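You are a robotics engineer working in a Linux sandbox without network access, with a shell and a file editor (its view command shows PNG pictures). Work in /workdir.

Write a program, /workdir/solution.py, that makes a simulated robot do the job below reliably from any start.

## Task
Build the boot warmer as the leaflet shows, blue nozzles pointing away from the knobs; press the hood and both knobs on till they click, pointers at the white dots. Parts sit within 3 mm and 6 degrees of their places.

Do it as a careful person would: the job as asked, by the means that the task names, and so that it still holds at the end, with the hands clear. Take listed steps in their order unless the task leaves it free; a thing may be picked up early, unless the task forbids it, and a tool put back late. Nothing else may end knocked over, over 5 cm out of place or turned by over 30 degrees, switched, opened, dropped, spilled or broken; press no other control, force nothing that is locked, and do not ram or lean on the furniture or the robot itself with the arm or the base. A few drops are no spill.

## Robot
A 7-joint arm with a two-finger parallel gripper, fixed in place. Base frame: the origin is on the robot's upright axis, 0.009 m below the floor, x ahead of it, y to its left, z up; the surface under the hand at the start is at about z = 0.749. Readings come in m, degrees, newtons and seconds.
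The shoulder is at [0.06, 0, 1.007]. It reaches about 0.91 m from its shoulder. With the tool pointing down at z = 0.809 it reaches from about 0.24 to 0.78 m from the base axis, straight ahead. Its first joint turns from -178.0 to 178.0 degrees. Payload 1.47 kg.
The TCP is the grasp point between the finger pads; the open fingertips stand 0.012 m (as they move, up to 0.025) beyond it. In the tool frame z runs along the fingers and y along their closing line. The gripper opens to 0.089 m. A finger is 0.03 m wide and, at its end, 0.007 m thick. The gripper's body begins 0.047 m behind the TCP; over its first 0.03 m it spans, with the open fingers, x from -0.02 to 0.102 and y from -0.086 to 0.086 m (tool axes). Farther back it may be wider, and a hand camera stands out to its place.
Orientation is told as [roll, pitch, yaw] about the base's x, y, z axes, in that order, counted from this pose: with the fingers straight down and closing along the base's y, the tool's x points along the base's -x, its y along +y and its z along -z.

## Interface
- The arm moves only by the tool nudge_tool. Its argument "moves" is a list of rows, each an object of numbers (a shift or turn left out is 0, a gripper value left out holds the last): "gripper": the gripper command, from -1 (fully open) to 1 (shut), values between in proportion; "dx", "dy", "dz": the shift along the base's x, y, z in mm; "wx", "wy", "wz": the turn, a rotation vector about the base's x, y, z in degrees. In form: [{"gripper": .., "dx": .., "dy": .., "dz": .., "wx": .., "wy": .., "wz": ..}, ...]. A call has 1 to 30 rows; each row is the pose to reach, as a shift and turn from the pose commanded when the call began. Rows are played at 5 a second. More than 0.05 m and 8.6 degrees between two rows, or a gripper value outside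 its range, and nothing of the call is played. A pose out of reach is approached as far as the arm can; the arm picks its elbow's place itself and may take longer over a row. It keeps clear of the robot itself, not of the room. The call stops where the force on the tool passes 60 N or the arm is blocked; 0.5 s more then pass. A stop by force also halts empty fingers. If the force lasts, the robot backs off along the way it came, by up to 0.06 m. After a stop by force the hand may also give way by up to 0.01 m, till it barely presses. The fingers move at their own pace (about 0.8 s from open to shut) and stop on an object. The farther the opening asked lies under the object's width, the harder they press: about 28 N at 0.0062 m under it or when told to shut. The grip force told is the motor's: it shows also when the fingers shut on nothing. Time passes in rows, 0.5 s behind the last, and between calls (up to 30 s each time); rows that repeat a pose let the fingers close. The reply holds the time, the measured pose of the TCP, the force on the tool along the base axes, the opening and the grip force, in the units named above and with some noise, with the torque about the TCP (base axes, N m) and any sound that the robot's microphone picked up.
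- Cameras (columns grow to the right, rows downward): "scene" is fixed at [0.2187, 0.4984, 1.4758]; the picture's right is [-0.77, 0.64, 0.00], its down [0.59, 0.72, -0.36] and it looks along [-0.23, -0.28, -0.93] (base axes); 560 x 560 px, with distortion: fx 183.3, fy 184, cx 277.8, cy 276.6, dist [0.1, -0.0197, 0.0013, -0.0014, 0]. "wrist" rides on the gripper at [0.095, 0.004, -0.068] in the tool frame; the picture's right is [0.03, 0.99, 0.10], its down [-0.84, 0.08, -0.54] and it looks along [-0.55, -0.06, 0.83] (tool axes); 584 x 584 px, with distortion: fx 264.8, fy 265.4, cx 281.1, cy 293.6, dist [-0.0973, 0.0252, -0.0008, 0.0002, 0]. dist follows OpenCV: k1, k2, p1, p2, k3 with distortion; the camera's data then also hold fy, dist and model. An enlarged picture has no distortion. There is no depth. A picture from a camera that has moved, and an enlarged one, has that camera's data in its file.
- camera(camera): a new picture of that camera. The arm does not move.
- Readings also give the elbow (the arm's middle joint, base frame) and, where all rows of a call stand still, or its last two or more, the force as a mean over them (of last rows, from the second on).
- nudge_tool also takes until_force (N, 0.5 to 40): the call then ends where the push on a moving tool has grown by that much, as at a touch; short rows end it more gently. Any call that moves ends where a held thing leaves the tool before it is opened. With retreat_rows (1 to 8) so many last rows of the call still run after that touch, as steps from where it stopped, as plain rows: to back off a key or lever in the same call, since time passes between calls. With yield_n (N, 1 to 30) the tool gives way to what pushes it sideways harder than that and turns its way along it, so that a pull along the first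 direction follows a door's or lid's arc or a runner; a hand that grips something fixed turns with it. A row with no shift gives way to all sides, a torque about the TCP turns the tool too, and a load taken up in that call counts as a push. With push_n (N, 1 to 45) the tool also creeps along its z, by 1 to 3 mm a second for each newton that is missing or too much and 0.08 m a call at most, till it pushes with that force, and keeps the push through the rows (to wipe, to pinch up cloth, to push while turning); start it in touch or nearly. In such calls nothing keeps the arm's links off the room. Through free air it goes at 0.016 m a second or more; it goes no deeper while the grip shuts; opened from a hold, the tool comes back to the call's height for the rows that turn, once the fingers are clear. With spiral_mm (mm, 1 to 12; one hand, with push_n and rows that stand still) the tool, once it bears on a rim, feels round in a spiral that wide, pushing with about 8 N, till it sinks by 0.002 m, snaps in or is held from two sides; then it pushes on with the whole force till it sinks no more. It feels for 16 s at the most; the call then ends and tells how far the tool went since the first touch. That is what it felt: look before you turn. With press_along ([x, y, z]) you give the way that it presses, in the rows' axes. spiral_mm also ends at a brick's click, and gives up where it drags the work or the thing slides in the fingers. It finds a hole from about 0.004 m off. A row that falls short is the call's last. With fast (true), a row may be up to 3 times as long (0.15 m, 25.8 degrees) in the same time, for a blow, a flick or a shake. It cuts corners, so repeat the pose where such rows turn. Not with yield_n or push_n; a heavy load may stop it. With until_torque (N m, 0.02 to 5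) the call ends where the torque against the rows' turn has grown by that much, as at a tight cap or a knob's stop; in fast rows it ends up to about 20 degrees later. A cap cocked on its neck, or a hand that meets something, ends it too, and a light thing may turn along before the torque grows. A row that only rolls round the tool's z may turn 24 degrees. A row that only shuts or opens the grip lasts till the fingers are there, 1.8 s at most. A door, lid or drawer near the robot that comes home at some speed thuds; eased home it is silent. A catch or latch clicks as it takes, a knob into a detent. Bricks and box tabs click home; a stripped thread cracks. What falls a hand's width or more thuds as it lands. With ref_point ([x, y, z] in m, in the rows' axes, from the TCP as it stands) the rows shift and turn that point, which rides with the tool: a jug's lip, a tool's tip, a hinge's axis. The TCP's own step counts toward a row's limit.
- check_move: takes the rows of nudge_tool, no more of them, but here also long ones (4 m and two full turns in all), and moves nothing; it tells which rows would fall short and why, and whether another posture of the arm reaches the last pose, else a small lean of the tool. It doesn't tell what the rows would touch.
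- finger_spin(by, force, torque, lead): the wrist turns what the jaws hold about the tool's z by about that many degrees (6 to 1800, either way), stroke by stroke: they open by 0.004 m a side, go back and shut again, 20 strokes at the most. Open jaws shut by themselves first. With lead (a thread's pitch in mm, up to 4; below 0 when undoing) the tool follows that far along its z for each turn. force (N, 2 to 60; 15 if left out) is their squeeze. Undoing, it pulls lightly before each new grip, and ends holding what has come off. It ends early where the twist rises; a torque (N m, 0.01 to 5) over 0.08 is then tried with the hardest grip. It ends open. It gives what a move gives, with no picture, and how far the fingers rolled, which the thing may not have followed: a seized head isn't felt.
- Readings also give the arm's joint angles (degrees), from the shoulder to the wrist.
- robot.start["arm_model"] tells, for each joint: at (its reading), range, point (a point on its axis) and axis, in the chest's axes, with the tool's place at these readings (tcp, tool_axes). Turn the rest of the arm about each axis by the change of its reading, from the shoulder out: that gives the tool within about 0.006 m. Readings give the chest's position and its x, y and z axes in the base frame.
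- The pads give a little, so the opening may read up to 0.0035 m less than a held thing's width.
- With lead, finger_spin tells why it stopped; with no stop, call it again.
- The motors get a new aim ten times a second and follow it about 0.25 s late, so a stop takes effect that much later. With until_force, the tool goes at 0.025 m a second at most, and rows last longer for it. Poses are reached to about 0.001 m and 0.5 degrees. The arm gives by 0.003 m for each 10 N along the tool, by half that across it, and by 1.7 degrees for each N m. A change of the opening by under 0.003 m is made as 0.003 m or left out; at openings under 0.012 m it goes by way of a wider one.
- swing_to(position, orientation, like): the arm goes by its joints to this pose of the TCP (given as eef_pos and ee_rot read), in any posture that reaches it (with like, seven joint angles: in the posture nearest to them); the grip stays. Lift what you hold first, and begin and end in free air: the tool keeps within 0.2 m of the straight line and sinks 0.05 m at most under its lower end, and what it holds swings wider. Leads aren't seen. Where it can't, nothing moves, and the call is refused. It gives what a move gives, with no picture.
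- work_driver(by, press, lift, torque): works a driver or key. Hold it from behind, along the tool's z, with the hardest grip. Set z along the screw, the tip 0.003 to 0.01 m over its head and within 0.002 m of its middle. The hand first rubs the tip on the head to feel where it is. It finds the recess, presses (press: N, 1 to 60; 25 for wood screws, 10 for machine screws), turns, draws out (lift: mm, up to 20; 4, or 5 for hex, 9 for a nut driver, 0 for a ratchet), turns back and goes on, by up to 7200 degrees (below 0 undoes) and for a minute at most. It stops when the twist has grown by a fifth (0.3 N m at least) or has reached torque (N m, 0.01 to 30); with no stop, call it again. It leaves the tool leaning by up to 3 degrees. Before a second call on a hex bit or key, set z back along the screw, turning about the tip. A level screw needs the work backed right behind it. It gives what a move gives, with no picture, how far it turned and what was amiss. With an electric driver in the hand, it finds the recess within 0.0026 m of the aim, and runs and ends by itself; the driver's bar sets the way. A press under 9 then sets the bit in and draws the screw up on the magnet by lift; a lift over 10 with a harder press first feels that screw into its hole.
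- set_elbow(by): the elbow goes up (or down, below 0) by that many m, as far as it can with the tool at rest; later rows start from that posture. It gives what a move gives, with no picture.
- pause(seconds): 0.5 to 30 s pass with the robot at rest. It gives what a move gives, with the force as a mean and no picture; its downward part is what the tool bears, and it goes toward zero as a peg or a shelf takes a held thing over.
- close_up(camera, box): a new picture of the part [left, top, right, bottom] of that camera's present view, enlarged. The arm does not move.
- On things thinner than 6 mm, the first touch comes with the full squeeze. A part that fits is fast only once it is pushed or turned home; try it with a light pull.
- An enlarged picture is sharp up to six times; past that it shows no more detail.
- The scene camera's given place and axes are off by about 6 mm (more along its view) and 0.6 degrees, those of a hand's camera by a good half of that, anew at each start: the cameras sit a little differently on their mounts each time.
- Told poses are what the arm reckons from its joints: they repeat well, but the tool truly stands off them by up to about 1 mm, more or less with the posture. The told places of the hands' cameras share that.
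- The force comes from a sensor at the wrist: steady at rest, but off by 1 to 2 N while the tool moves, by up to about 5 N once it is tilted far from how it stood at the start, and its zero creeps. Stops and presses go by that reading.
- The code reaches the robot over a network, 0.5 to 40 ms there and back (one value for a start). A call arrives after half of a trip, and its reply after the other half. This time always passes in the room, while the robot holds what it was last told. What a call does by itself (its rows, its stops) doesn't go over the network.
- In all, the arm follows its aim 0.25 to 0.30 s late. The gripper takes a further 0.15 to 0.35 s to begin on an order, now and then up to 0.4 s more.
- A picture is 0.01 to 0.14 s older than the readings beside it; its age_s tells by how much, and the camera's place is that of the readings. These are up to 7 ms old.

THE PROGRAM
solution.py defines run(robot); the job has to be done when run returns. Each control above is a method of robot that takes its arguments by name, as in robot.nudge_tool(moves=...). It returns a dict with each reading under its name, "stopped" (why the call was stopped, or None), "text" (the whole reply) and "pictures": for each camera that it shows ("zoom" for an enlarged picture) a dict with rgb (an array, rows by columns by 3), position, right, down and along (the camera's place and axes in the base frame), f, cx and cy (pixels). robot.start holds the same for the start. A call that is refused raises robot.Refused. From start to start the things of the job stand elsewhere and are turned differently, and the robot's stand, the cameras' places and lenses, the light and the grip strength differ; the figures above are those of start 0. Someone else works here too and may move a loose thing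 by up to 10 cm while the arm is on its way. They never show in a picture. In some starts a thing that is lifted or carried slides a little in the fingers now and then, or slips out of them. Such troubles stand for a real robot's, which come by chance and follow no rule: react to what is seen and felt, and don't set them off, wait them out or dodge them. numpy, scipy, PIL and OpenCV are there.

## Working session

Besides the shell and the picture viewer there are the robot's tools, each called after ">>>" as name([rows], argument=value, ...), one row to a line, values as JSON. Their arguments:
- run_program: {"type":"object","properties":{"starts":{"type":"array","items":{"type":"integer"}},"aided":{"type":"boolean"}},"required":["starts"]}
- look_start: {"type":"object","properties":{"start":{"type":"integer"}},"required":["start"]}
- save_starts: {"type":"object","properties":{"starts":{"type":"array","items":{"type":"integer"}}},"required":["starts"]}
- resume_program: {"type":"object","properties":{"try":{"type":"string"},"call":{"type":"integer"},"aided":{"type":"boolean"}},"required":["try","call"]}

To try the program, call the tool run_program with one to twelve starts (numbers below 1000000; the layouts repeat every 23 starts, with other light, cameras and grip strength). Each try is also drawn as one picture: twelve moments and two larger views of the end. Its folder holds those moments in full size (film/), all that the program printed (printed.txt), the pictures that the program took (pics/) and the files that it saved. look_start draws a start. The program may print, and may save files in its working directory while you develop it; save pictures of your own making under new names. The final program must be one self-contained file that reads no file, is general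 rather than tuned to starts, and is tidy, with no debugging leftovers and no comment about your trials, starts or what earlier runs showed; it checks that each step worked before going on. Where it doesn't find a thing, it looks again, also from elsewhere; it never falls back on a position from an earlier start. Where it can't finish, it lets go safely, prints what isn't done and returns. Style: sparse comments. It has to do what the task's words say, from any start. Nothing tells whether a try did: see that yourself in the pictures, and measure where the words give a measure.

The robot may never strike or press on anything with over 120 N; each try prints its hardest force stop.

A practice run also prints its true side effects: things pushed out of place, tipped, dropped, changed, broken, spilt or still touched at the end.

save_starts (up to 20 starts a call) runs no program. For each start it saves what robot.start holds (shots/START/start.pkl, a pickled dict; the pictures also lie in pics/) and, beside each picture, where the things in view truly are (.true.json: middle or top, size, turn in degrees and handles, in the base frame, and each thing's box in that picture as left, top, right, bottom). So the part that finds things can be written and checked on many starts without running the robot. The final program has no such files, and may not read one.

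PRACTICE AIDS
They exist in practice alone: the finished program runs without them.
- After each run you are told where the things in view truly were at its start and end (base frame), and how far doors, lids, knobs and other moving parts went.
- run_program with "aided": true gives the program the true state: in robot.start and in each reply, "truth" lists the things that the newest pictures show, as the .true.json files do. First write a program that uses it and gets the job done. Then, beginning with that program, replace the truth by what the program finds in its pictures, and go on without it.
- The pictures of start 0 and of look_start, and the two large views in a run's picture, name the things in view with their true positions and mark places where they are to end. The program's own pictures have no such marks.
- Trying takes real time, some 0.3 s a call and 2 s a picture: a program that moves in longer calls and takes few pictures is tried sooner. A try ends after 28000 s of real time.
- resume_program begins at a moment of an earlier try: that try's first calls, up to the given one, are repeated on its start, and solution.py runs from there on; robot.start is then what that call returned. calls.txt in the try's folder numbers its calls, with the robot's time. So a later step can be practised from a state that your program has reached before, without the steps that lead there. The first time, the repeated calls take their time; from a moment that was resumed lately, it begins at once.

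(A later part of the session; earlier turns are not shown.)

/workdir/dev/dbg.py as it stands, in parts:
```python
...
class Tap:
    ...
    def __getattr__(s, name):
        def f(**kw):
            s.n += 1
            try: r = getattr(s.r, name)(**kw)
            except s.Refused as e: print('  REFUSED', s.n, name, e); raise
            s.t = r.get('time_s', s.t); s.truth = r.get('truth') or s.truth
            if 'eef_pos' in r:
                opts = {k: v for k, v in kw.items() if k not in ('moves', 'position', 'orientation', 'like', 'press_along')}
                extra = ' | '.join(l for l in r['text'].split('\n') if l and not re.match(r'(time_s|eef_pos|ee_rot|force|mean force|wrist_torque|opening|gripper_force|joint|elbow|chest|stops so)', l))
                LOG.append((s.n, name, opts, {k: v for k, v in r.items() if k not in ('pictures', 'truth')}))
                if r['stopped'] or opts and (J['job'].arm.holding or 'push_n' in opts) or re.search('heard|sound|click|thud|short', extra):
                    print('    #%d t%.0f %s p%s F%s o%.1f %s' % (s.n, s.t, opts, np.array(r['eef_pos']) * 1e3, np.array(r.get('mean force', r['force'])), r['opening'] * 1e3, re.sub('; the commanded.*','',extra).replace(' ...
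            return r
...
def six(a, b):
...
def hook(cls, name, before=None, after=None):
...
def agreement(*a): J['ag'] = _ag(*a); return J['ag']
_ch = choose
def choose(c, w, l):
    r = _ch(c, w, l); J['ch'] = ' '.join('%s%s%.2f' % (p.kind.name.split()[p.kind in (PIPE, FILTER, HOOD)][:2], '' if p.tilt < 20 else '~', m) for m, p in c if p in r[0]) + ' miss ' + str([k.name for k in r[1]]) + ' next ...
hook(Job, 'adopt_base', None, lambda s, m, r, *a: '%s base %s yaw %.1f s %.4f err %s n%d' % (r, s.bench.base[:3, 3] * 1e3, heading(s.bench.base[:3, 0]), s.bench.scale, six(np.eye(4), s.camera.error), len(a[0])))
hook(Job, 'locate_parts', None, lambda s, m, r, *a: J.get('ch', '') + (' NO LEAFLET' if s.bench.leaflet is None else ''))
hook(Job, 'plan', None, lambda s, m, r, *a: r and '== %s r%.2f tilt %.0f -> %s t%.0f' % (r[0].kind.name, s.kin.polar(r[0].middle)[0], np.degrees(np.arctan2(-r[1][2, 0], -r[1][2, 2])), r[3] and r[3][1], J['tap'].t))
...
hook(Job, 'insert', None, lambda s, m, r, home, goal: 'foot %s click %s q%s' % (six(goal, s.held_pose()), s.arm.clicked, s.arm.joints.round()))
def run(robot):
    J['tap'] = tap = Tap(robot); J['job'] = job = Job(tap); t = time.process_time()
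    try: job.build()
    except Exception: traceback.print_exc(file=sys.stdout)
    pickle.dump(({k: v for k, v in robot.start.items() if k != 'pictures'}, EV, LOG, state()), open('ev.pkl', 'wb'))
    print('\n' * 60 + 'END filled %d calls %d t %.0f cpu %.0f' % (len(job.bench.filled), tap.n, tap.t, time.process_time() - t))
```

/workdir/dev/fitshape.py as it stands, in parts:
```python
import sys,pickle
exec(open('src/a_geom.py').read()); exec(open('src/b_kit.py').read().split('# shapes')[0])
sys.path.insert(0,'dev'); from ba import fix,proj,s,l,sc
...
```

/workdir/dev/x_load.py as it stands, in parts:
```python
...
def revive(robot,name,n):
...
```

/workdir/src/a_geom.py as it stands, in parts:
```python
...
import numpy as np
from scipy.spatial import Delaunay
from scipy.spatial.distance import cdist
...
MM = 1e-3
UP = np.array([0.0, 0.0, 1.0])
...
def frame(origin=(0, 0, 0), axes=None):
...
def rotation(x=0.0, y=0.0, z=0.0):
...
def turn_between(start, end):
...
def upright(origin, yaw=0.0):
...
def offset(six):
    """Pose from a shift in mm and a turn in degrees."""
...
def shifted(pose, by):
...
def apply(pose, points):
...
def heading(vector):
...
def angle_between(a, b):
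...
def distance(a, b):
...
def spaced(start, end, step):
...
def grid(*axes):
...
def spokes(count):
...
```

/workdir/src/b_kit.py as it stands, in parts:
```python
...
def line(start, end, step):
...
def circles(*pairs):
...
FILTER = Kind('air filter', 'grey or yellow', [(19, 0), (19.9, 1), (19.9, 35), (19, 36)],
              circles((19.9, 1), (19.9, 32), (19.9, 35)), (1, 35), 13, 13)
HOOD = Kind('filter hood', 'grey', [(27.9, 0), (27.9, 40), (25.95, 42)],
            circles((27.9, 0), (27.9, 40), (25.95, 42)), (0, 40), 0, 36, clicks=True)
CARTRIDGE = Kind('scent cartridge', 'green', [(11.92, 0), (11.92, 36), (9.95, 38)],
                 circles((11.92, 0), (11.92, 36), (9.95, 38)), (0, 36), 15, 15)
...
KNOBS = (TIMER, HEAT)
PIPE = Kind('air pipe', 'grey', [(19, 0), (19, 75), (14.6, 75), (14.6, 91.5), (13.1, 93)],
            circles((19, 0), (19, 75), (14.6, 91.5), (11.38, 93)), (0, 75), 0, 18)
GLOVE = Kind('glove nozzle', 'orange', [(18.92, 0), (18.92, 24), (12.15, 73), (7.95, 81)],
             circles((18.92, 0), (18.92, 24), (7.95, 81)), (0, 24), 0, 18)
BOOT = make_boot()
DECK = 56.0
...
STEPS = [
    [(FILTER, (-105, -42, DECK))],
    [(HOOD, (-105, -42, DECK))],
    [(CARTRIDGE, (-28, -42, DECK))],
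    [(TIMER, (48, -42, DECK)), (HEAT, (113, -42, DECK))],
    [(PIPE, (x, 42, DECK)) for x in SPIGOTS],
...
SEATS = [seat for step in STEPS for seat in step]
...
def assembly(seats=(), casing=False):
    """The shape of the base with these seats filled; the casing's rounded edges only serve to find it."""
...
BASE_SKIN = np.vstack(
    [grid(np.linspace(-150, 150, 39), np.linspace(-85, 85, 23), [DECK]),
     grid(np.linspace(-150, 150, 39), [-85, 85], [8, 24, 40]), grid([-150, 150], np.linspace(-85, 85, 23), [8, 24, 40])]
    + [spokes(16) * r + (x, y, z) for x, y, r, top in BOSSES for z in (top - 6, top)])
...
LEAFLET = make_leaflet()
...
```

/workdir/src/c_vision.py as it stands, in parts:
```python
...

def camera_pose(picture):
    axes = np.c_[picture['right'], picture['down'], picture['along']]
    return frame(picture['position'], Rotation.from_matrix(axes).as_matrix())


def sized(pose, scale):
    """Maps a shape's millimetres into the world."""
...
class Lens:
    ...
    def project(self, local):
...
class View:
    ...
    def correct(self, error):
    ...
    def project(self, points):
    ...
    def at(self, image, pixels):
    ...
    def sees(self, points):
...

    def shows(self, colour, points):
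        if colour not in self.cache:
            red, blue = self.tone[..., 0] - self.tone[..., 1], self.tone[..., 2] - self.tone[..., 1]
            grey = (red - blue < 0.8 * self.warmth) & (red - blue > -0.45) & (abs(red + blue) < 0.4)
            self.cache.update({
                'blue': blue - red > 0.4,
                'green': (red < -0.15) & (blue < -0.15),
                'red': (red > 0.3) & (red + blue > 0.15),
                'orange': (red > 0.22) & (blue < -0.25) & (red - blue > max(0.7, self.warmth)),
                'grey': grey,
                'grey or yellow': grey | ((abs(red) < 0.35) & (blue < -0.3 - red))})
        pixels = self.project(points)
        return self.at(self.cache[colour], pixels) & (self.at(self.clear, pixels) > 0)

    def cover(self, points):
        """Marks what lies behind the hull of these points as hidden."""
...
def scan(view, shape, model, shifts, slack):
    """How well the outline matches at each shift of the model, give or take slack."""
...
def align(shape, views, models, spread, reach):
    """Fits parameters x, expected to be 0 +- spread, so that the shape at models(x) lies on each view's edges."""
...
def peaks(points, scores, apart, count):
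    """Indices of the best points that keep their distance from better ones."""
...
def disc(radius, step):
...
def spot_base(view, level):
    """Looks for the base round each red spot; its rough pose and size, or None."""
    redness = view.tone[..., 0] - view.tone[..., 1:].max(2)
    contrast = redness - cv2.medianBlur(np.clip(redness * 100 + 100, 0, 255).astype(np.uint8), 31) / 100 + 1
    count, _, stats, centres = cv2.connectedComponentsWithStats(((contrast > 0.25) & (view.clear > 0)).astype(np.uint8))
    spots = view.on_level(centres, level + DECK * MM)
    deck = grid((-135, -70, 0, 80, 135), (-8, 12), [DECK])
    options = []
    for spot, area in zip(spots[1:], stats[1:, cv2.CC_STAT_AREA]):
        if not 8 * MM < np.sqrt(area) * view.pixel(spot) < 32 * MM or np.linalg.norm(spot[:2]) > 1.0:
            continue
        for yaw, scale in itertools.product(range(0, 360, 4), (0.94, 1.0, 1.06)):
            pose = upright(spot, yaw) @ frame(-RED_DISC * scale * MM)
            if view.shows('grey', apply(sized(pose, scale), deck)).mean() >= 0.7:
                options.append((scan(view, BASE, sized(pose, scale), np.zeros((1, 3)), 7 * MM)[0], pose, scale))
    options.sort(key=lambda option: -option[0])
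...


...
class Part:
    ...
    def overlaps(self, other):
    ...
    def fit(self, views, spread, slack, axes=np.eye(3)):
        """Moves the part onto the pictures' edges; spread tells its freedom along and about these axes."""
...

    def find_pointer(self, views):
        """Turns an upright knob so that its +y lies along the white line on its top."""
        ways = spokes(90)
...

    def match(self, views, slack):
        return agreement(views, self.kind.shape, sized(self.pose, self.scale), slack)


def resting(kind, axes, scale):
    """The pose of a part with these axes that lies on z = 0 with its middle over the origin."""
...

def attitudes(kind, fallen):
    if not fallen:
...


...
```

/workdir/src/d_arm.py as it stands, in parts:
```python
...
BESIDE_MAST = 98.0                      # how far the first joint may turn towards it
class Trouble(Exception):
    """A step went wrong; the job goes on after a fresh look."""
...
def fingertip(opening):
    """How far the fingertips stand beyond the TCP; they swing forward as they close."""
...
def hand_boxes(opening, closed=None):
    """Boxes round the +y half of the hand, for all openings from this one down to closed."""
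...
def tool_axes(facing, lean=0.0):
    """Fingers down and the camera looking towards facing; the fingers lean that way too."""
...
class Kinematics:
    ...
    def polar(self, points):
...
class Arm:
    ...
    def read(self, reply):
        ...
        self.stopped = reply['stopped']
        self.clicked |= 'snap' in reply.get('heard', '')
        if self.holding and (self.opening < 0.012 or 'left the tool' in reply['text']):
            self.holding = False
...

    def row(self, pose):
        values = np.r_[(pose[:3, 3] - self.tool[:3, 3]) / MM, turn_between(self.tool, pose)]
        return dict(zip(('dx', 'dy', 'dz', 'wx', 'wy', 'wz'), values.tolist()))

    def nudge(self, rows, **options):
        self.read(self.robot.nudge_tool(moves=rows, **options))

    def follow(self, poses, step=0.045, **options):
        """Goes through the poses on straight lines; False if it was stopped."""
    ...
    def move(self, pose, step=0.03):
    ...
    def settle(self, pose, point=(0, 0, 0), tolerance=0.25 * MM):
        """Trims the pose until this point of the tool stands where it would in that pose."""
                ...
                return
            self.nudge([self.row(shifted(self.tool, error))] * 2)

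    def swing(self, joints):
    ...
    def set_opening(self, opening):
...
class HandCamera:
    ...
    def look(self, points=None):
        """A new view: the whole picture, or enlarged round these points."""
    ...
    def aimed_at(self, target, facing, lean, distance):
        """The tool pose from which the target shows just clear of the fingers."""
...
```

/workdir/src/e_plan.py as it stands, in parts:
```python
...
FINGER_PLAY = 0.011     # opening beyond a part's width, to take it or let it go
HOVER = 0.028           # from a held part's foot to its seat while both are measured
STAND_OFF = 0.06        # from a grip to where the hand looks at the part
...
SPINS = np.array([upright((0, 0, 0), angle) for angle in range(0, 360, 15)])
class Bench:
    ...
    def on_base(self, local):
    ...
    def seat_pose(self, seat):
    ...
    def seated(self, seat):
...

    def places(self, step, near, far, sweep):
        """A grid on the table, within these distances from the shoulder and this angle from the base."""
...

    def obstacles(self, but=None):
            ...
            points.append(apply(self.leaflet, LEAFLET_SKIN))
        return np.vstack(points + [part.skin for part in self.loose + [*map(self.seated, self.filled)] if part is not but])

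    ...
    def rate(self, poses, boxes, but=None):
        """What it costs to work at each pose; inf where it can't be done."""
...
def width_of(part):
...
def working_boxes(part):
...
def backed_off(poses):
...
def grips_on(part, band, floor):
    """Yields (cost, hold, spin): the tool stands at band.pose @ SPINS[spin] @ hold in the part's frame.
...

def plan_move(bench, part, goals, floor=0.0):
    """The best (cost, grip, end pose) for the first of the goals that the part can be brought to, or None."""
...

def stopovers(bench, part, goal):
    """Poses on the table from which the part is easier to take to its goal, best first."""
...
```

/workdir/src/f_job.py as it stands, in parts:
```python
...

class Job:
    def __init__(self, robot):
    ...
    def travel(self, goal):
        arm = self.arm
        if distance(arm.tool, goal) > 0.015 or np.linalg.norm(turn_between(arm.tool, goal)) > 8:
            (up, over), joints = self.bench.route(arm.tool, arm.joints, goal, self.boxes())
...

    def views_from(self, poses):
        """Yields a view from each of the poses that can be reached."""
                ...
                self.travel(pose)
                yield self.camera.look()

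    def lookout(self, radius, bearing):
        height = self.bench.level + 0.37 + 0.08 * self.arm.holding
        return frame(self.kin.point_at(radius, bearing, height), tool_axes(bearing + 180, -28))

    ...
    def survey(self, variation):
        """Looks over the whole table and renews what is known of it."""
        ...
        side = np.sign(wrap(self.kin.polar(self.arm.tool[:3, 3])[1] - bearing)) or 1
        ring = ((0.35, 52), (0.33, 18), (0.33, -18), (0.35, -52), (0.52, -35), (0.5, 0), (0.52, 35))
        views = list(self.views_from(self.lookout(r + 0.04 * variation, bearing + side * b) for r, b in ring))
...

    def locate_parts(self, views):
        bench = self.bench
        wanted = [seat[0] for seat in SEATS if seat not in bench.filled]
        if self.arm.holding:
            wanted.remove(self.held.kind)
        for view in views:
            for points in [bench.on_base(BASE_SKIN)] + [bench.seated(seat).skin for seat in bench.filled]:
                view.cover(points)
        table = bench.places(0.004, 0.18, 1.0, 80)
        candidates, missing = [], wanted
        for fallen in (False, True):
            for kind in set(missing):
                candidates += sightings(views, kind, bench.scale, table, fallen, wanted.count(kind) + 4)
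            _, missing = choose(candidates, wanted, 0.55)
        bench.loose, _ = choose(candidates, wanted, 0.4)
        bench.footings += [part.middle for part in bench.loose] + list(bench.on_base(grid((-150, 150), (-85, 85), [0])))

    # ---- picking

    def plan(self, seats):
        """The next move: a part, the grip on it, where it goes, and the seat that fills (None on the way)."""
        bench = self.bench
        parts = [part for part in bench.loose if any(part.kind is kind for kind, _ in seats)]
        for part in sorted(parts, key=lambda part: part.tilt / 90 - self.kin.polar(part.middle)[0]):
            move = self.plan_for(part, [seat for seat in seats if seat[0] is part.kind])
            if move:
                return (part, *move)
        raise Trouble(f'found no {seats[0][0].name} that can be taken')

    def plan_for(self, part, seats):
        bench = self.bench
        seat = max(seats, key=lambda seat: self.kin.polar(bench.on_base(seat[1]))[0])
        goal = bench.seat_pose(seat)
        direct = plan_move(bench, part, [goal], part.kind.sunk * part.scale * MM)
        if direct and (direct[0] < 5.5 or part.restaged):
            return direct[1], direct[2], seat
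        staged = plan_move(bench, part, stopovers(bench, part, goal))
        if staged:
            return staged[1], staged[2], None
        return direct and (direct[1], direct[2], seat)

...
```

```bash
cd /workdir
python3 - <<'EOF'
p='src/b_kit.py'; s=open(p).read()
s=s.replace("circles((27.9, 0), (27.9, 40), (25.95, 42))","circles((24.5, 0), (27.9, 0), (27.9, 40), (25.95, 42))")
s=s.replace("circles((19, 0), (19, 75), (14.6, 91.5), (11.38, 93))","circles((15, 0), (19, 0), (19, 75), (14.6, 91.5), (11.38, 93))")
open(p,'w').write(s)

p='src/c_vision.py'; s=open(p).read()
old=s[s.index("    def find_pointer"):s.index("    def match(self")]
s=s.replace(old,'''    def slide_onto(self, views, poses, shifts):
        """Takes the best of these poses at the best of these shifts."""
        scores = np.array([sum(scan(view, self.kind.shape, sized(pose, self.scale), shifts, MM) for view in views) for pose in poses])
        i, j = np.unravel_index(scores.argmax(), scores.shape)
        self.pose = shifted(poses[i], shifts[j])

    def flipped(self):
        return Part(self.kind, self.pose @ frame(self.kind.height * self.scale * MM * UP, rotation(y=180)), self.scale)

    def pointer(self, views):
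        """How clearly a white line shows on a knob's top, and the pose with +y along that line."""
        ways = spokes(90)
        probes = self.points(ways[:, None] * np.arange(6, 12)[:, None] + (0, 0, self.kind.height))
        views = [view for view in views if view.sees(probes).all() and angle_between(view.eye - self.middle, self.pose[:3, 2]) < 70]
        if not views:
            return 0.15, self.pose
        white = np.mean([np.median(view.at(view.tone, view.project(probes))[..., 1:], (1, 2)) for view in views], 0)
        ridge = np.mean([np.roll(white - np.maximum(np.roll(white, 8), np.roll(white, -8)), i) for i in range(-2, 3)], 0)
        return ridge.max(), self.pose @ upright((0, 0, 0), heading(ways[ridge.argmax()]) - 90)

    def find_top(self, views, spread):
        """Decides which end is the top, for parts whose ends look much alike, and where a pointer points."""
        other = self.flipped()
        if self.kind in KNOBS:
            self.pose = max(self.pointer(views), other.pointer(views), key=lambda found: found[0])[1]
            self.fit(views, spread, MM)
        elif self.kind in (HOOD, CARTRIDGE, PIPE):
            other.fit(views, spread, 2 * MM)
            if other.match(views, 0.5 * MM) > self.match(views, 0.5 * MM):
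                self.pose = other.pose
        elif self.kind is FILTER and self.tilt > 100:
            self.pose = other.pose

''')
old=s[s.index("def attitudes"):s.index("def choose")]
s=s.replace(old,'''def lying(kind):
    """The ways a part lies by itself on a level top."""
    return [rotation(y=tip) for tip in {BOOT: (0, -92, 92), GLOVE: (0, 96), PIPE: (0, 90, 180)}.get(kind, (0, 90))]


def leaning(kind):
    """The ways it may lean on other things."""
    tips = range(15, 180 if kind.height > 50 else 91, 15)
    if kind is not BOOT:
        return [rotation(y=tip) for tip in tips]
    return [rotation(y=tip) @ rotation(z=roll) for tip in tips[1::2] for roll in range(0, 360, 30)]


def sightings(views, kind, scale, places, attitudes, count):
    """Likely poses of such a part resting on one of these places, each with its match."""
    def coloured(points):
        hits, seen = zip(*(view.shows(kind.colour, points) for view in views))
        return np.array(hits), np.array(seen)

    parts, scores = [], []
    for attitude in attitudes:
        hits, seen = coloured(places + apply(sized(resting(kind, attitude, scale), scale), kind.middle))
        likely = places[hits.sum(0) > 0.55 * seen.sum(0)]
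        for yaw in range(0, 360, 12 if kind is BOOT or abs(attitude[2, 2]) < 0.999 else 360):
            pose = resting(kind, rotation(z=yaw) @ attitude, scale)
            hits, seen = coloured(likely[:, None] + apply(sized(pose, scale), kind.core))
            good = (hits.sum((0, 2)) > 0.65 * seen.sum((0, 2))) & (hits.sum((0, 2)) > 8)
            seen, total = seen[:, good].mean(2), np.zeros(good.sum())
            for view, share in zip(views, seen):
                if share.any():
                    total[share > 0] += scan(view, kind.shape, sized(pose, scale), likely[good][share > 0], 3 * MM)
            total /= seen.sum(0) + 0.7
            for i in peaks(likely[good], total, 0.02, count):
                parts.append(Part(kind, shifted(pose, likely[good][i]), scale))
                scores.append(total[i])
    ends = np.array([part.points(kind.core[[0, -1]]).ravel() for part in parts])
    parts = [parts[i] for i in peaks(ends, np.array(scores), 0.03, count)]
    for part in parts:
        part.fit(views, FREE if len(attitudes) > 1 else STANDING, 4 * MM)
    return [(part.match(views, 1.2 * MM), part) for part in parts]


''')
s=s.replace('''        pixels = self.project(points)
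        return self.at(self.cache[colour], pixels) & (self.at(self.clear, pixels) > 0)
''','''        pixels = self.project(points)
        seen = self.at(self.clear, pixels) > 0
        return self.at(self.cache[colour], pixels) & seen, seen
''').replace('''    def shows(self, colour, points):
''','''    def shows(self, colour, points):
        """Which of the points show this colour, and which show at all."""
''').replace("apply(sized(pose, scale), deck)).mean()","apply(sized(pose, scale), deck))[0].mean()")
s=s.replace("def camera_pose(","# How far a fit may shift (mm) and turn (degrees) a part.\nSTANDING = (3, 3, 0.3, 0.2, 0.2, 10)\nFREE = (3, 3, 3, 8, 8, 8)\n\n\ndef camera_pose(")
open(p,'w').write(s)

p='src/d_arm.py'; s=open(p).read()
s=s.replace("        self.clicked |= 'snap' in reply.get('heard', '')\n","        heard = str(reply.get('heard'))\n        self.clicked = 'snap' in heard or 'click' in heard or (self.clicked and 'pop' not in heard)\n")
s=s.replace('''    def row(self, pose):
        values = np.r_[(pose[:3, 3] - self.tool[:3, 3]) / MM, turn_between(self.tool, pose)]
        return dict(zip(('dx', 'dy', 'dz', 'wx', 'wy', 'wz'), values.tolist()))
''','''    def row(self, pose):
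        values = np.r_[(pose[:3, 3] - self.tool[:3, 3]) / MM, turn_between(self.tool, pose)]
        return dict(zip(('dx', 'dy', 'dz', 'wx', 'wy', 'wz'), values.tolist()))

    def shift(self, by):
        self.nudge([self.row(shifted(self.tool, by))])
''').replace("            self.nudge([self.row(shifted(self.tool, error))] * 2)\n",'''            self.shift(error)

    def press(self, idle, depth, most, enough):
        """Pushes straight down step by step, giving way sideways, till enough(push) or a limit; then eases off.

        idle is the force reading without contact. Returns the last push.
        """
        aim, floor = self.tool[:3, 3], self.tool[2, 3] - depth
        push = self.force - idle
        for _ in range(50):
            if enough(push[2]) or np.linalg.norm(push) > most or self.tool[2, 3] < floor:
                break
            step = np.r_[0.25 * push[:2], -min(most / 15, 1.8)] * MM
            self.shift(step)
            if self.stopped:
                return most
            aim, push = aim + step, self.force - idle
        self.nudge([self.row(shifted(self.tool, (self.tool[:3, 3] - aim) * share)) for share in (0.3, 0.6, 1)])
        return push[2]
''')
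open(p,'w').write(s)

p='src/e_plan.py'; s=open(p).read()
old=s[s.index("def plan_move"):s.index("def stopovers")]
s=s.replace(old,'''def plan_grip(bench, part, goals, floor=0.0):
    """The cost and the grip for the first of the goals that the part can be brought to; (inf, None) if none."""
    boxes = working_boxes(part)
    options = [(cost, band.pose(part.scale * MM) @ SPINS[spin] @ hold, hold)
               for band in part.kind.bands for cost, hold, spin in grips_on(part, band, floor)]
    if not options:
        return np.inf, None
    costs, grips, holds = map(np.array, zip(*options))
    costs = costs + bench.rate(part.pose @ grips, boxes, part)
    costs, grips, holds = (a[np.isfinite(costs)] for a in (costs, grips, holds))
    if not len(costs):
        return np.inf, None
    if part.kind.keyed:
        puts, which = grips[:, None], np.arange(len(grips))
    else:
        holds, which = np.unique(holds, axis=0, return_inverse=True)
        puts = SPINS @ holds[:, None]
    for goal in goals:
        total = costs + bench.rate(goal @ puts.reshape(-1, 4, 4), boxes, part).reshape(len(puts), -1).min(1)[which.ravel()]
        if np.isfinite(total).any():
            return total.min(), grips[total.argmin()]
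    return np.inf, None


def plan_end(bench, part, grip, goals):
    """The cost and the part's pose for the first of the goals that this grip allows; (inf, None) if none."""
    for goal in goals:
        ends = goal @ (SPINS[:1] if part.kind.keyed else SPINS)
        costs = bench.rate(ends @ grip, working_boxes(part), part)
        if np.isfinite(costs).any():
            return costs.min(), ends[costs.argmin()]
    return np.inf, None


''')
open(p,'w').write(s)

p='src/f_job.py'; s=open(p).read()
s=s[:s.index("    def locate_parts")]+'''    def locate_parts(self, views):
        bench = self.bench
        wanted = [seat[0] for seat in SEATS if seat not in bench.filled]
        if self.arm.holding:
            wanted.remove(self.held.kind)
        built = [bench.seated(seat).skin for seat in bench.filled]
        table = bench.places(0.004, 0.18, 1.0, 80)
        table = table[self.near_wood(views, table)]
        self.mask(views, built + [bench.on_base(BASE_SKIN)])
        candidates = [found for kind in dict.fromkeys(wanted)
                      for found in sightings(views, kind, bench.scale, table, [np.eye(3)], wanted.count(kind) + 4)]
        bench.loose, missing = choose(candidates, wanted, 0.6)
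        for part in bench.loose:
            if part.kind in KNOBS:
                part.pose = part.pointer(views)[1]
        bench.footings += [part.middle for part in bench.loose] + list(bench.on_base(grid((-150, 150), (-85, 85), [0])))
        deck = bench.on_base(grid(np.arange(-150, 151, 4), np.arange(-84, 85, 4), [DECK]))
        for kind in missing:
            self.mask(views, built + [part.skin for part in bench.loose])
            searches = ((np.r_[table, deck], lying(kind)), (deck + 0.016 * UP, lying(kind)), (np.r_[table, deck][::2], leaning(kind)))
            for found in itertools.chain([candidates], (sightings(views, kind, bench.scale, *search, 8) for search in searches)):
                if self.confirm(kind, found):
                    break

    def mask(self, views, bodies):
        for view in views:
            view.correct(self.camera.error)
            for points in bodies:
                view.cover(points)

    @staticmethod
    def near_wood(views, places):
        """Which places have the table's colour near them."""
        grey, seen = np.sum([view.shows('grey', places[::7]) for view in views], 0)
        wood = places[::7][grey < 0.5 * seen]
        return KDTree(wood).query(places, [12], distance_upper_bound=0.07)[0][:, 0] < 0.07

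    def close_views(self, part):
        inward = self.kin.polar(part.middle)[1] + 180
        stations = [(turn, lean, far) for far in (0.25, 0.36) for turn, lean in ((70, 0), (0, -10), (-70, 0), (0, -60), (40, -45), (-40, -45))]
        poses = (self.camera.aimed_at(part.middle, inward + turn, *rest) for turn, *rest in stations)
        return list(itertools.islice(self.views_from(poses, part.skin), 3))

    def confirm(self, kind, candidates):
        """Takes a closer look at the likeliest candidates for a part that is missing."""
        bench = self.bench
        fresh = [(match, part) for match, part in candidates if not any(part.overlaps(other) for other in bench.loose)]
        for part in choose(fresh, [kind] * 2, 0.45)[0]:
            views = self.close_views(part)
            if views:
                self.mask(views, [other.skin for other in bench.parts()])
                part.fit(views, FREE, 3 * MM)
                part.find_top(views, FREE)
                if part.match(views, 0.5 * MM) > 0.5:
                    bench.loose.append(part)
                    return True
        return False

    # ---- picking

    def seat_for(self, kind):
        """The farthest seat of the present step that takes this kind of part, or None."""
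        seats = [seat for seat in self.open_seats() if seat[0] is kind]
        return max(seats, key=lambda seat: self.kin.polar(self.bench.on_base(seat[1]))[0], default=None)

    def grip_for(self, part):
        """A grip that takes the part to its seat, or else to a place where it can be gripped anew."""
        goal = self.bench.seat_pose(self.seat_for(part.kind))
        cost, grip = plan_grip(self.bench, part, [goal], part.kind.sunk * part.scale * MM)
        if cost < AWKWARD or (grip is not None and part.restaged):
            return grip
        detour, other = plan_grip(self.bench, part, stopovers(self.bench, part, goal))
        return other if detour < cost - 1 else grip

    def next_part(self):
        """Fallen parts go first, then those that are hardest to reach."""
        parts = [part for part in self.bench.loose if self.seat_for(part.kind)]
        for part in sorted(parts, key=lambda part: -part.tilt // 20 - 20 * part.pose[2, 3] - self.kin.polar(part.middle)[0]):
            grip = self.grip_for(part)
            if grip is not None:
                return part, grip
        raise Trouble(f'found no {self.open_seats()[0][0].name} that can be taken')

    def inspect(self, part):
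        views = [self.camera.look(part.skin)]
        part.slide_onto(views, [part.pose], disc(0.008, 0.001))
        part.fit(views, STANDING, 1.5 * MM)
        part.find_top(views, STANDING)
        if part.match(views, 0.6 * MM) < 0.45:
            raise Trouble(f'the {part.kind.name} is not where it was')

    def take(self, part, grip, replan):
        """Looks at the part from close by and shuts the fingers on it."""
        arm = self.arm
        arm.set_opening(width_of(part) + FINGER_PLAY)
        for _ in range(3):
            before = part.pose
            self.travel(backed_off(part.pose @ grip))
            self.inspect(part)
            if distance(before, part.pose) < 0.003 and np.linalg.norm(turn_between(before, part.pose)) < 6:
                break
            grip = replan()
            if grip is None:
                raise Trouble(f'the {part.kind.name} cannot be gripped')
        else:
            raise Trouble(f'the {part.kind.name} does not keep still')
        arm.move(backed_off(part.pose @ grip))
        if not arm.follow([part.pose @ grip], 0.005, until_force=8):
            self.back_off()
            raise Trouble(f'the hand met something at the {part.kind.name}')
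        arm.nudge([{'gripper': 1}])
        if abs(arm.opening - width_of(part) + 0.002) > 0.006:
            arm.set_opening(max(arm.opening, width_of(part)) + FINGER_PLAY)
            self.back_off()
            raise Trouble(f'the fingers missed the {part.kind.name}')
        arm.holding = True
        self.bench.loose.remove(part)
        self.held, self.grip = part, grip

    def pick(self):
        part, grip = self.next_part()
        self.take(part, grip, lambda: self.grip_for(part))
        self.arm.move(shifted(self.arm.tool, STAND_OFF * UP), 0.012)

    def back_off(self):
        self.arm.move(backed_off(self.arm.tool), 0.012)

    def release(self):
        self.held.pose = self.held_pose()
        self.bench.loose.append(self.held)
        self.arm.set_opening(self.arm.opening + FINGER_PLAY)
        self.back_off()

    # ---- placing

    def held_pose(self):
        return self.arm.tool @ np.linalg.inv(self.grip)

    def measure_grip(self, view):
        """Sees how the part sits in the fingers, where it may have slid or tipped."""
        part, tool = self.held, self.arm.tool
        part.pose = self.held_pose()
        slid = Part(part.kind, part.pose, part.scale)
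        pads = tool @ frame((0, 0, 0.015))
        tipped = [pads @ offset((0, 0, 0, 0, tip, 0)) @ np.linalg.inv(pads) @ part.pose for tip in range(-30, 31, 3)]
        slid.slide_onto([view], tipped, grid(np.arange(-14, 15), [0], np.arange(-6, 21)) * MM @ tool[:3, :3].T)
        for guess in (part, slid):
            guess.fit([view], (1, 0.7, 1, 0.4, 1.5, 3), 1.5 * MM, tool[:3, :3])
        if slid.match([view], 0.4 * MM) > part.match([view], 0.4 * MM) + 0.04:
            part.pose = slid.pose
        self.grip = np.linalg.inv(part.pose) @ tool

    def measure_seat(self, seat, views):
        bench = self.bench
        self.mask(views, [self.held.skin])
        shape, pivot = assembly(bench.filled), bench.seat_pose(seat)
        base = sized(np.linalg.inv(pivot) @ bench.base, bench.scale)
        x = align(shape, views, lambda x: [pivot @ offset(x) @ base] * len(views), (2, 2, 0.3, 0.05, 0.05, 0.5), 6)
        if agreement(views, shape, pivot @ offset(x) @ base, 0.6 * MM) < 0.35:
            raise Trouble('the base is not where it was')
        return pivot @ offset(x)

    def aim(self, goal):
        """The tool pose that puts the held part at the goal; a round part keeps its spin."""
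        if not self.held.kind.keyed:
            goal = goal @ upright((0, 0, 0), heading(self.held_pose()[:3, 0] @ goal[:3, :3]))
        return goal @ self.grip

    def deliver(self):
        bench, part = self.bench, self.held
        seat = self.seat_for(part.kind)
        cost, end = plan_end(bench, part, self.grip, [bench.seat_pose(seat)])
        if cost > AWKWARD - 2 and (end is None or not part.restaged):
            _, stop = plan_end(bench, part, self.grip, stopovers(bench, part, bench.seat_pose(seat)))
            if stop is not None:
                return self.put_down(stop)
        if end is None:
            raise Trouble(f'there is no room for the {part.kind.name}')
        self.place(end, seat)

    def put_down(self, end):
        arm, part = self.arm, self.held
        self.travel(shifted(end @ self.grip, HOVER * UP))
        part.pose = self.held_pose()
        self.measure_grip(self.camera.look(part.skin))
        down = self.aim(end)
        arm.move(shifted(down, 0.008 * UP), 0.01)
        arm.follow([shifted(down, -0.002 * UP)], 0.001, until_force=4)
        part.restaged = True
        self.release()

    def place(self, end, seat):
        arm, part = self.arm, self.held
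        entry = part.kind.entry * part.scale * MM
        self.travel(shifted(end @ self.grip, (entry + HOVER) * UP))
        part.pose = expected = self.held_pose()
        views = [self.camera.look(np.r_[part.skin, self.bench.on_base(seat[1] + 25 * spokes(8))]), self.camera.look()]
        self.measure_grip(views[0])
        if distance(part.pose, expected) > 0.004 or np.linalg.norm(turn_between(part.pose, expected)) > 5:
            return      # it has moved in the fingers, so the way to the seat is planned again
        goal = self.measure_seat(seat, views)
        home = self.aim(goal)
        ready = shifted(home, (entry + 0.004) * UP)
        arm.move(ready, 0.01)
        arm.settle(ready, np.linalg.inv(self.grip)[:3, 3])
        if self.insert(home, goal):
            self.release()
            self.secure(part, seat, goal)
        else:
            arm.move(shifted(ready, HOVER * UP), 0.01)

    def insert(self, home, goal):
        """Feels the held part onto its seat as far as the grip can push it; False if it stays on the rim."""
        def rise():
            return self.held_pose()[2, 3] - goal[2, 3]

        arm, kind = self.arm, self.held.kind
        rim = (kind.entry - 1.8) * self.held.scale * MM
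        idle, arm.clicked = arm.force, False
        arm.follow([shifted(home, -0.004 * UP)], 0.002, until_force=5)
        for feel_round in (False, True):
            if feel_round:
                arm.nudge([{'dz': 0}] * 3, push_n=9, spiral_mm=3, press_along=[0, 0, -1])
            if rise() > (3 if kind.clicks else 1) * MM:
                arm.press(idle, rise() + 0.002, 12, lambda push: push > 3 and rise() < MM)
            if rise() < rim:
                return True
        return False

    def secure(self, part, seat, goal):
        """Checks a part that stands on its seat, and presses or turns it till it is right."""
        kind, felt_home = part.kind, False
        for _ in range(5):
            aside, rise, turn = self.measure_seated(part, goal)
            if aside > 0.003 or part.tilt > 8 or rise > kind.entry * part.scale * MM:
                return
            if not felt_home and (not self.arm.clicked if kind.clicks else rise > 0.0015):
                if kind is BOOT:
                    return
                felt_home = self.press_home(part, goal)
            elif kind.keyed and abs(turn) > 2.5:
                self.turn_on_seat(part, goal)
            else:
                self.bench.loose.remove(part)
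                self.bench.filled.append(seat)
                return

    def measure_seated(self, part, goal):
        """How far the part stands beside and above its place, and how far it is turned."""
        views = [self.camera.look(np.r_[part.skin, Part(part.kind, goal, part.scale).skin])]
        start = goal @ upright((0, 0, 0), heading(part.pose[:3, 0] @ goal[:3, :3]))
        part.slide_onto(views, [start], np.arange(0, part.kind.entry + 4, 0.5)[:, None] * MM * UP)
        if part.kind in KNOBS:
            part.pose = part.pointer(views)[1]
        part.fit(views, (0.3, 0.3, 2, 1, 1, 6), 1.5 * MM)
        if part.match(views, 0.6 * MM) < 0.4:
            raise Trouble(f'the {part.kind.name} is not on its seat')
        error = np.linalg.inv(goal) @ part.pose
        return np.linalg.norm(error[:2, 3]), error[2, 3], heading(error[:3, 0])

    def press_home(self, part, goal):
        """Presses on the part's top with shut fingers; True once it has clicked or is felt to be home."""
        arm, kind = self.arm, part.kind
        above = (kind.height * part.scale * MM + fingertip(0)) * UP
        poses = np.array([frame(goal[:3, 3] + above, tool_axes(*way)) for way in grid(np.arange(0, 360, 15), (0, -12, -24))])
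        costs = self.bench.rate(poses, hand_boxes(0), part) + 40 * (1 + poses[:, 2, 2])
        if not np.isfinite(costs).any():
            raise Trouble(f'there is no room to press the {kind.name}')
        home = poses[costs.argmin()]

        def rise():
            return arm.tool[2, 3] - home[2, 3]

        start = shifted(home, (part.pose[2, 3] - goal[2, 3] + 0.005) * UP)
        self.travel(shifted(start, 0.015 * UP))
        arm.set_opening(0)
        arm.move(start, 0.005)
        idle = arm.force
        arm.follow([shifted(home, -0.004 * UP)], 0.0015, until_force=5)
        push = arm.press(idle, rise() + 0.003, HARDEST_PRESS, lambda push: arm.clicked if kind.clicks else push > 8 and rise() < 0.3 * MM)
        return arm.clicked if kind.clicks and push < HARDEST_PRESS - 5 else rise() < 0.0024

    def turn_on_seat(self, part, goal):
        def grip():
            return plan_grip(self.bench, part, [goal])[1]

        first = grip()
        if first is None:
            raise Trouble(f'there is no room to turn the {part.kind.name}')
        self.take(part, first, grip)
        self.measure_grip(self.camera.look(part.skin))
        turn = heading(goal[:3, 0] @ part.pose[:3, :3])
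        self.arm.follow([part.pose @ upright((0, 0, 0), angle) @ self.grip for angle in spaced(0.0, turn, 2)[1:]])
        self.release()

    # ---- the whole

    def open_seats(self):
        """The seats of the first step that isn't complete."""
        return next(filter(None, ([seat for seat in step if seat not in self.bench.filled] for step in STEPS)), [])

    def build(self):
        known, setbacks, tries = False, 0, 0
        while self.open_seats() and setbacks < 6 and tries < 14:
            done = len(self.bench.filled)
            try:
                if not known:
                    self.survey((0, 0, 1, -1)[setbacks % 4])
                    known = True
                if not self.arm.holding:
                    self.pick()
                self.deliver()
            except Trouble as trouble:
                print(f'Looking again: {trouble}.')
                known, setbacks = False, setbacks + 1
            setbacks, tries = (0, 0) if len(self.bench.filled) > done else (setbacks, tries + 1)


def run(robot):
    Job(robot).build()
'''
s=s.replace("class Job:","AWKWARD = 5.5           # from this cost on, a part is rather set down and gripped anew\nHARDEST_PRESS = 50.0\n\n\nclass Job:")
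s=s.replace('''    def views_from(self, poses):''','''    def views_from(self, poses, points=None):''').replace("                yield self.camera.look()\n","                yield self.camera.look(points)\n")
s=s.replace('''        if distance(arm.tool, goal) > 0.015 or np.linalg.norm(turn_between(arm.tool, goal)) > 8:''','''        if np.linalg.norm((arm.tool - goal)[:2, 3]) > 0.012 or np.linalg.norm(turn_between(arm.tool, goal)) > 6:''')
s=s.replace("        ring = ((0.35, 52), (0.33, 18), (0.33, -18), (0.35, -52), (0.52, -35), (0.5, 0), (0.52, 35))","        ring = ((0.4, 50), (0.34, 17), (0.34, -17), (0.4, -50), (0.54, -35), (0.5, 0), (0.54, 35))")
s=s.replace("        height = self.bench.level + 0.37 + 0.08 * self.arm.holding\n","        height, bearing = self.bench.level + 0.37 + 0.08 * self.arm.holding, min(bearing, BESIDE_MAST - 2)\n")
open(p,'w').write(s)
p='src/e_plan.py'; s=open(p).read()
s=s.replace("    def places(self","    def parts(self):\n        return self.loose + [self.seated(seat) for seat in self.filled]\n\n    def places(self").replace("self.loose + [*map(self.seated, self.filled)] if","self.parts() if"); open(p,'w').write(s)
p='src/a_geom.py'; s=open(p).read().replace("import Delaunay","import Delaunay, KDTree"); open(p,'w').write(s)

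p='dev/dbg.py'; s=open(p).read()
s=s[:s.index("hook(Job, 'locate_parts'")]+'''hook(Job, 'locate_parts', None, lambda s, m, r, *a: 'loose %d filled %d' % (len(s.bench.loose), len(s.bench.filled)) + (' NO LEAFLET' if s.bench.leaflet is None else ''))
hook(Job, 'confirm', None, lambda s, m, r, k, c: '%s %s %s' % (k.name, r, r and ('at %s tilt %.0f m%.2f' % (s.bench.loose[-1].middle * 1e3, s.bench.loose[-1].tilt, J['ag']))))
hook(Job, 'next_part', None, lambda s, m, r, *a: r and '== %s r%.2f b%.0f tilt %.0f%s t%.0f' % (r[0].kind.name, *s.kin.polar(r[0].middle), np.degrees(np.arctan2(-r[1][2, 0], -r[1][2, 2])), 'M' * (abs(r[1][2, 1]) > .05), J['tap'].t))
hook(Job, 'inspect', lambda s, p: p.pose, lambda s, m, r, p: '%s m%.2f' % (six(m, p.pose), J['ag']))
hook(Job, 'measure_grip', lambda s, *a: s.grip, lambda s, m, r, v: '%s m%.2f' % (-six(m, s.grip), s.held.match([v], .4 * MM)))
hook(Job, 'measure_seat', lambda s, seat, v: s.bench.seat_pose(seat), lambda s, m, r, seat, v: '%s %s m%.2f' % (seat[1], r is not None and six(m, r), J['ag']))
hook(Job, 'insert', None, lambda s, m, r, home, goal: '%s foot %s click %s q%s' % (r, six(goal, s.held_pose())[:3], s.arm.clicked, s.arm.joints.round()))
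hook(Job, 'measure_seated', None, lambda s, m, r, p, g: '%s %s tilt %.1f m%.2f' % (p.kind.name, r and np.array(r) * (1e3, 1e3, p.kind.keyed), p.tilt, J['ag']))
hook(Job, 'press_home', None, lambda s, m, r, p, g: '%s click %s' % (r, s.arm.clicked))
hook(Arm, 'press', lambda s, *a: s.tool[2, 3], lambda s, m, r, *a: 'F %s sank %.1f of %.1f' % (r and round(r), (m - s.tool[2, 3]) * 1e3, a[1] * 1e3))
for name in ('turn_on_seat', 'put_down', 'shove', 'review'): hook(Job, name, None, lambda s, m, r, *a: str(r))
'''+s[s.index("def run(robot):"):]
s=s.replace("J['ch'] = ' '.join(","print('  choose', ' '.join(").replace("for o in r[0])); return r","for o in r[0]))[:70]); return r")
s=s.replace("if r['stopped'] or opts and (J['job'].arm.holding or 'push_n' in opts) or","if r['stopped'] and opts.get('until_force', 8) > 6 or 'push_n' in opts or")
s=s.replace("    print('\\n' * 60 + 'END","    print(' ' * 1600 + '\\nEND")
open(p,'w').write(s)
EOF
python3 - <<'EOF'
p='/workdir/src/f_job.py'; s=open(p).read()
s=s.replace("        return arm.clicked if kind.clicks and push < HARDEST_PRESS - 5 else rise() < 0.0024\n","        done = arm.clicked if kind.clicks and push < HARDEST_PRESS - 5 else rise() < 0.0024\n        self.back_off()\n        return done\n"); open(p,'w').write(s)
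EOF
dev/build.sh dev/dbg.py
```

```text
(no output)
```

>>> run_program(starts=[46,49])

```text
start 46: the program ran to its end; ended at 65 s after 61 calls; force stops 0; side effects: none; picture: runs/012_start46/film.png
truly, at the start (base frame, m): blower base middle [0.301, 0.466, 0.786], turned -38.0 degrees; air pipe middle [-0.046, 0.474, 0.796], turned 134.0 degrees; air pipe middle [0.006, 0.636, 0.796], turned -84.0 degrees; air pipe middle [0.017, 0.501, 0.796], turned -49.0 degrees; air pipe middle [0.532, 0.376, 0.796], turned -24.0 degrees; air pipe middle [0.439, 0.584, 0.796], turned -30.0 degrees; air pipe middle [0.44, 0.207, 0.796], turned 118.0 degrees; glove nozzle middle [-0.026, 0.729, 0.79], turned 0.0 degrees; boot nozzle middle [0.551, 0.454, 0.786], turned 34.0 degrees; glove nozzle middle [0.159, 0.63, 0.79], turned -46.0 degrees; boot nozzle middle [0.549, 0.203, 0.786], turned -116.0 degrees; air filter middle [0.203, 0.363, 0.767], turned -1.0 degrees; scent cartridge middle [0.196, 0.296, 0.768], turned 86.0 degrees; filter hood middle [0.334, 0.251, 0.77], turned -168.0 degrees; timer knob middle [0.452, 0.133, 0.758], turned 141.0 degrees; heat knob middle [0.295, 0.204, 0.758], turned 57.0 degrees
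truly, at the end (base frame, m): blower base middle [0.301, 0.466, 0.786], turned -38.0 degrees; air pipe middle [-0.046, 0.474, 0.796], turned 134.0 degrees; air pipe middle [0.006, 0.636, 0.796], turned -84.0 degrees; air pipe middle [0.017, 0.501, 0.796], turned -49.0 degrees; air pipe middle [0.532, 0.376, 0.796], turned -24.0 degrees; air pipe middle [0.439, 0.584, 0.796], turned -30.0 degrees; air pipe middle [0.44, 0.207, 0.796], turned 118.0 degrees; glove nozzle middle [-0.026, 0.729, 0.79], turned 0.0 degrees; boot nozzle middle [0.551, 0.454, 0.786], turned 34.0 degrees; glove nozzle middle [0.159, 0.63, 0.79], turned -46.0 degrees; boot nozzle middle [0.549, 0.203, 0.786], turned -116.0 degrees; air filter middle [0.203, 0.363, 0.767], turned -1.0 degrees; scent cartridge middle [0.196, 0.296, 0.768], turned 86.0 degrees; filter hood middle [0.334, 0.251, 0.77], turned -168.0 degrees; timer knob middle [0.452, 0.133, 0.758], turned 141.0 degrees; heat knob middle [0.295, 0.204, 0.758], turned 57.0 degrees
    try: job.build()
         ~~~~~~~~~^^
  File "solution.py", line 1605, in build
    self.pick()
    ~~~~~~~~~^^
  File "solution.py", line 1413, in pick
    part, grip = self.next_part()
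                 ~~~~~~~~~~~~~~^^
  File "solution.py", line 1665, in g
    o = after(self, m, r, *a)
  File "solution.py", line 1676, in <lambda>
    hook(Job, 'next_part', None, lambda s, m, r, *a: r and '== %s r%.2f b%.0f tilt %.0f%s t%.0f' % (r[0].kind.name, *s.kin.polar(r[0].middle), np.degrees(np.arctan2(-r[1][2, 0], -r[1][2, 2])), 'M' * (abs(r[1][2, 1]) > .05), J['tap'].t))
                                                                                                                                                                                                 ~~~~^~~~~~~~~~~~~~~~~~~~~~~~~
TypeError: can't multiply sequence by non-int of type 'numpy.bool'
                                                                                                                                                                                                                                                                                                                                                                                                                                                                                                                                                                                                                                                                                                                                                                                                                                                                                                                                                                                                                                                                                                                                                                                                                                                                                                                                                                                                                                                                                                                                                                                                                                                                
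END filled 0 calls 61 t 65 cpu 18

start 49: the program ran to its end; ended at 70 s after 66 calls; force stops 0; side effects: none; picture: runs/012_start49/film.png
truly, at the start (base frame, m): blower base middle [0.329, 0.524, 0.784], turned -40.0 degrees; air pipe middle [0.61, 0.32, 0.794], turned -79.0 degrees; air pipe middle [0.597, 0.464, 0.794], turned 170.0 degrees; air pipe middle [0.021, 0.611, 0.794], turned -2.0 degrees; air pipe middle [0.422, 0.678, 0.794], turned -93.0 degrees; air pipe middle [0.162, 0.682, 0.794], turned -112.0 degrees; air pipe middle [0.602, 0.241, 0.794], turned -81.0 degrees; glove nozzle middle [-0.031, 0.711, 0.787], turned -168.0 degrees; boot nozzle middle [0.089, 0.816, 0.783], turned 143.0 degrees; glove nozzle middle [0.485, 0.252, 0.787], turned 166.0 degrees; boot nozzle middle [0.017, 0.496, 0.783], turned 145.0 degrees; air filter middle [0.144, 0.451, 0.764], turned 36.0 degrees; scent cartridge middle [0.215, 0.396, 0.765], turned -113.0 degrees; filter hood middle [0.263, 0.332, 0.767], turned -31.0 degrees; timer knob middle [0.498, 0.394, 0.754], turned 179.0 degrees; heat knob middle [0.348, 0.333, 0.754], turned -82.0 degrees
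truly, at the end (base frame, m): blower base middle [0.329, 0.524, 0.784], turned -40.0 degrees; air pipe middle [0.61, 0.32, 0.794], turned -79.0 degrees; air pipe middle [0.021, 0.611, 0.794], turned -2.0 degrees; air pipe middle [0.422, 0.678, 0.794], turned -93.0 degrees; air pipe middle [0.162, 0.682, 0.794], turned -112.0 degrees; air pipe middle [0.602, 0.241, 0.794], turned -81.0 degrees; glove nozzle middle [-0.031, 0.711, 0.787], turned -168.0 degrees; boot nozzle middle [0.089, 0.816, 0.783], turned 143.0 degrees; glove nozzle middle [0.485, 0.252, 0.787], turned 166.0 degrees; boot nozzle middle [0.017, 0.496, 0.783], turned 145.0 degrees; air filter middle [0.144, 0.451, 0.764], turned 36.0 degrees; scent cartridge middle [0.215, 0.396, 0.765], turned -113.0 degrees; filter hood middle [0.263, 0.332, 0.767], turned -31.0 degrees; timer knob middle [0.498, 0.394, 0.754], turned 179.0 degrees; heat knob middle [0.348, 0.333, 0.754], turned -82.0 degrees; leaflet middle [0.417, 0.853, 0.874], turned -36.0 degrees
    try: job.build()
         ~~~~~~~~~^^
  File "solution.py", line 1605, in build
    self.pick()
    ~~~~~~~~~^^
  File "solution.py", line 1413, in pick
    part, grip = self.next_part()
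                 ~~~~~~~~~~~~~~^^
  File "solution.py", line 1665, in g
    o = after(self, m, r, *a)
  File "solution.py", line 1676, in <lambda>
    hook(Job, 'next_part', None, lambda s, m, r, *a: r and '== %s r%.2f b%.0f tilt %.0f%s t%.0f' % (r[0].kind.name, *s.kin.polar(r[0].middle), np.degrees(np.arctan2(-r[1][2, 0], -r[1][2, 2])), 'M' * (abs(r[1][2, 1]) > .05), J['tap'].t))
                                                                                                                                                                                                 ~~~~^~~~~~~~~~~~~~~~~~~~~~~~~
TypeError: can't multiply sequence by non-int of type 'numpy.bool'
                                                                                                                                                                                                                                                                                                                                                                                                                                                                                                                                                                                                                                                                                                                                                                                                                                                                                                                                                                                                                                                                                                                                                                                                                                                                                                                                                                                                                                                                                                                                                                                                                                                                
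END filled 0 calls 66 t 70 cpu 17
```

```bash
cd /workdir; for n in 46 49; do grep -v '^ *$' runs/012_start$n/printed.txt | grep -v 'inspect\|measure_seat \|adopt' | cut -c1-200; done
```

```text
  choose fi0.86 ho0.86 sc0.84 ti0.65 he0.70 pi0.85 pi0.84 pi0.84 pi0.82 pi0.76 pi0.78 gl0.81 gl0.83 bo0.90 bo0.80 miss [] next 
  locate_parts #61 loose 15 filled 0 [10s]
Traceback (most recent call last):
  File "solution.py", line 1687, in run
    try: job.build()
         ~~~~~~~~~^^
  File "solution.py", line 1605, in build
    self.pick()
    ~~~~~~~~~^^
  File "solution.py", line 1413, in pick
    part, grip = self.next_part()
                 ~~~~~~~~~~~~~~^^
  File "solution.py", line 1665, in g
    o = after(self, m, r, *a)
  File "solution.py", line 1676, in <lambda>
    hook(Job, 'next_part', None, lambda s, m, r, *a: r and '== %s r%.2f b%.0f tilt %.0f%s t%.0f' % (r[0].kind.name, *s.kin.polar(r[0].middle), np.degrees(np.arctan2(-r[1][2, 0], -r[1][2, 2])), 'M' * (
                                                                                                                                                                                                 ~~~~^~~
TypeError: can't multiply sequence by non-int of type 'numpy.bool'
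END filled 0 calls 61 t 65 cpu 18
  choose fi0.87 ho0.90 sc0.83 ti0.71 he0.72 pi0.84 pi0.83 pi0.84 pi0.84 pi0.82 pi0.78 gl0.83 gl0.84 bo0.83 bo0.78 miss [] next 
  locate_parts #66 loose 15 filled 0 [9s]
Traceback (most recent call last):
  File "solution.py", line 1687, in run
    try: job.build()
         ~~~~~~~~~^^
  File "solution.py", line 1605, in build
    self.pick()
    ~~~~~~~~~^^
  File "solution.py", line 1413, in pick
    part, grip = self.next_part()
                 ~~~~~~~~~~~~~~^^
  File "solution.py", line 1665, in g
    o = after(self, m, r, *a)
  File "solution.py", line 1676, in <lambda>
    hook(Job, 'next_part', None, lambda s, m, r, *a: r and '== %s r%.2f b%.0f tilt %.0f%s t%.0f' % (r[0].kind.name, *s.kin.polar(r[0].middle), np.degrees(np.arctan2(-r[1][2, 0], -r[1][2, 2])), 'M' * (
                                                                                                                                                                                                 ~~~~^~~
TypeError: can't multiply sequence by non-int of type 'numpy.bool'
END filled 0 calls 66 t 70 cpu 17
```

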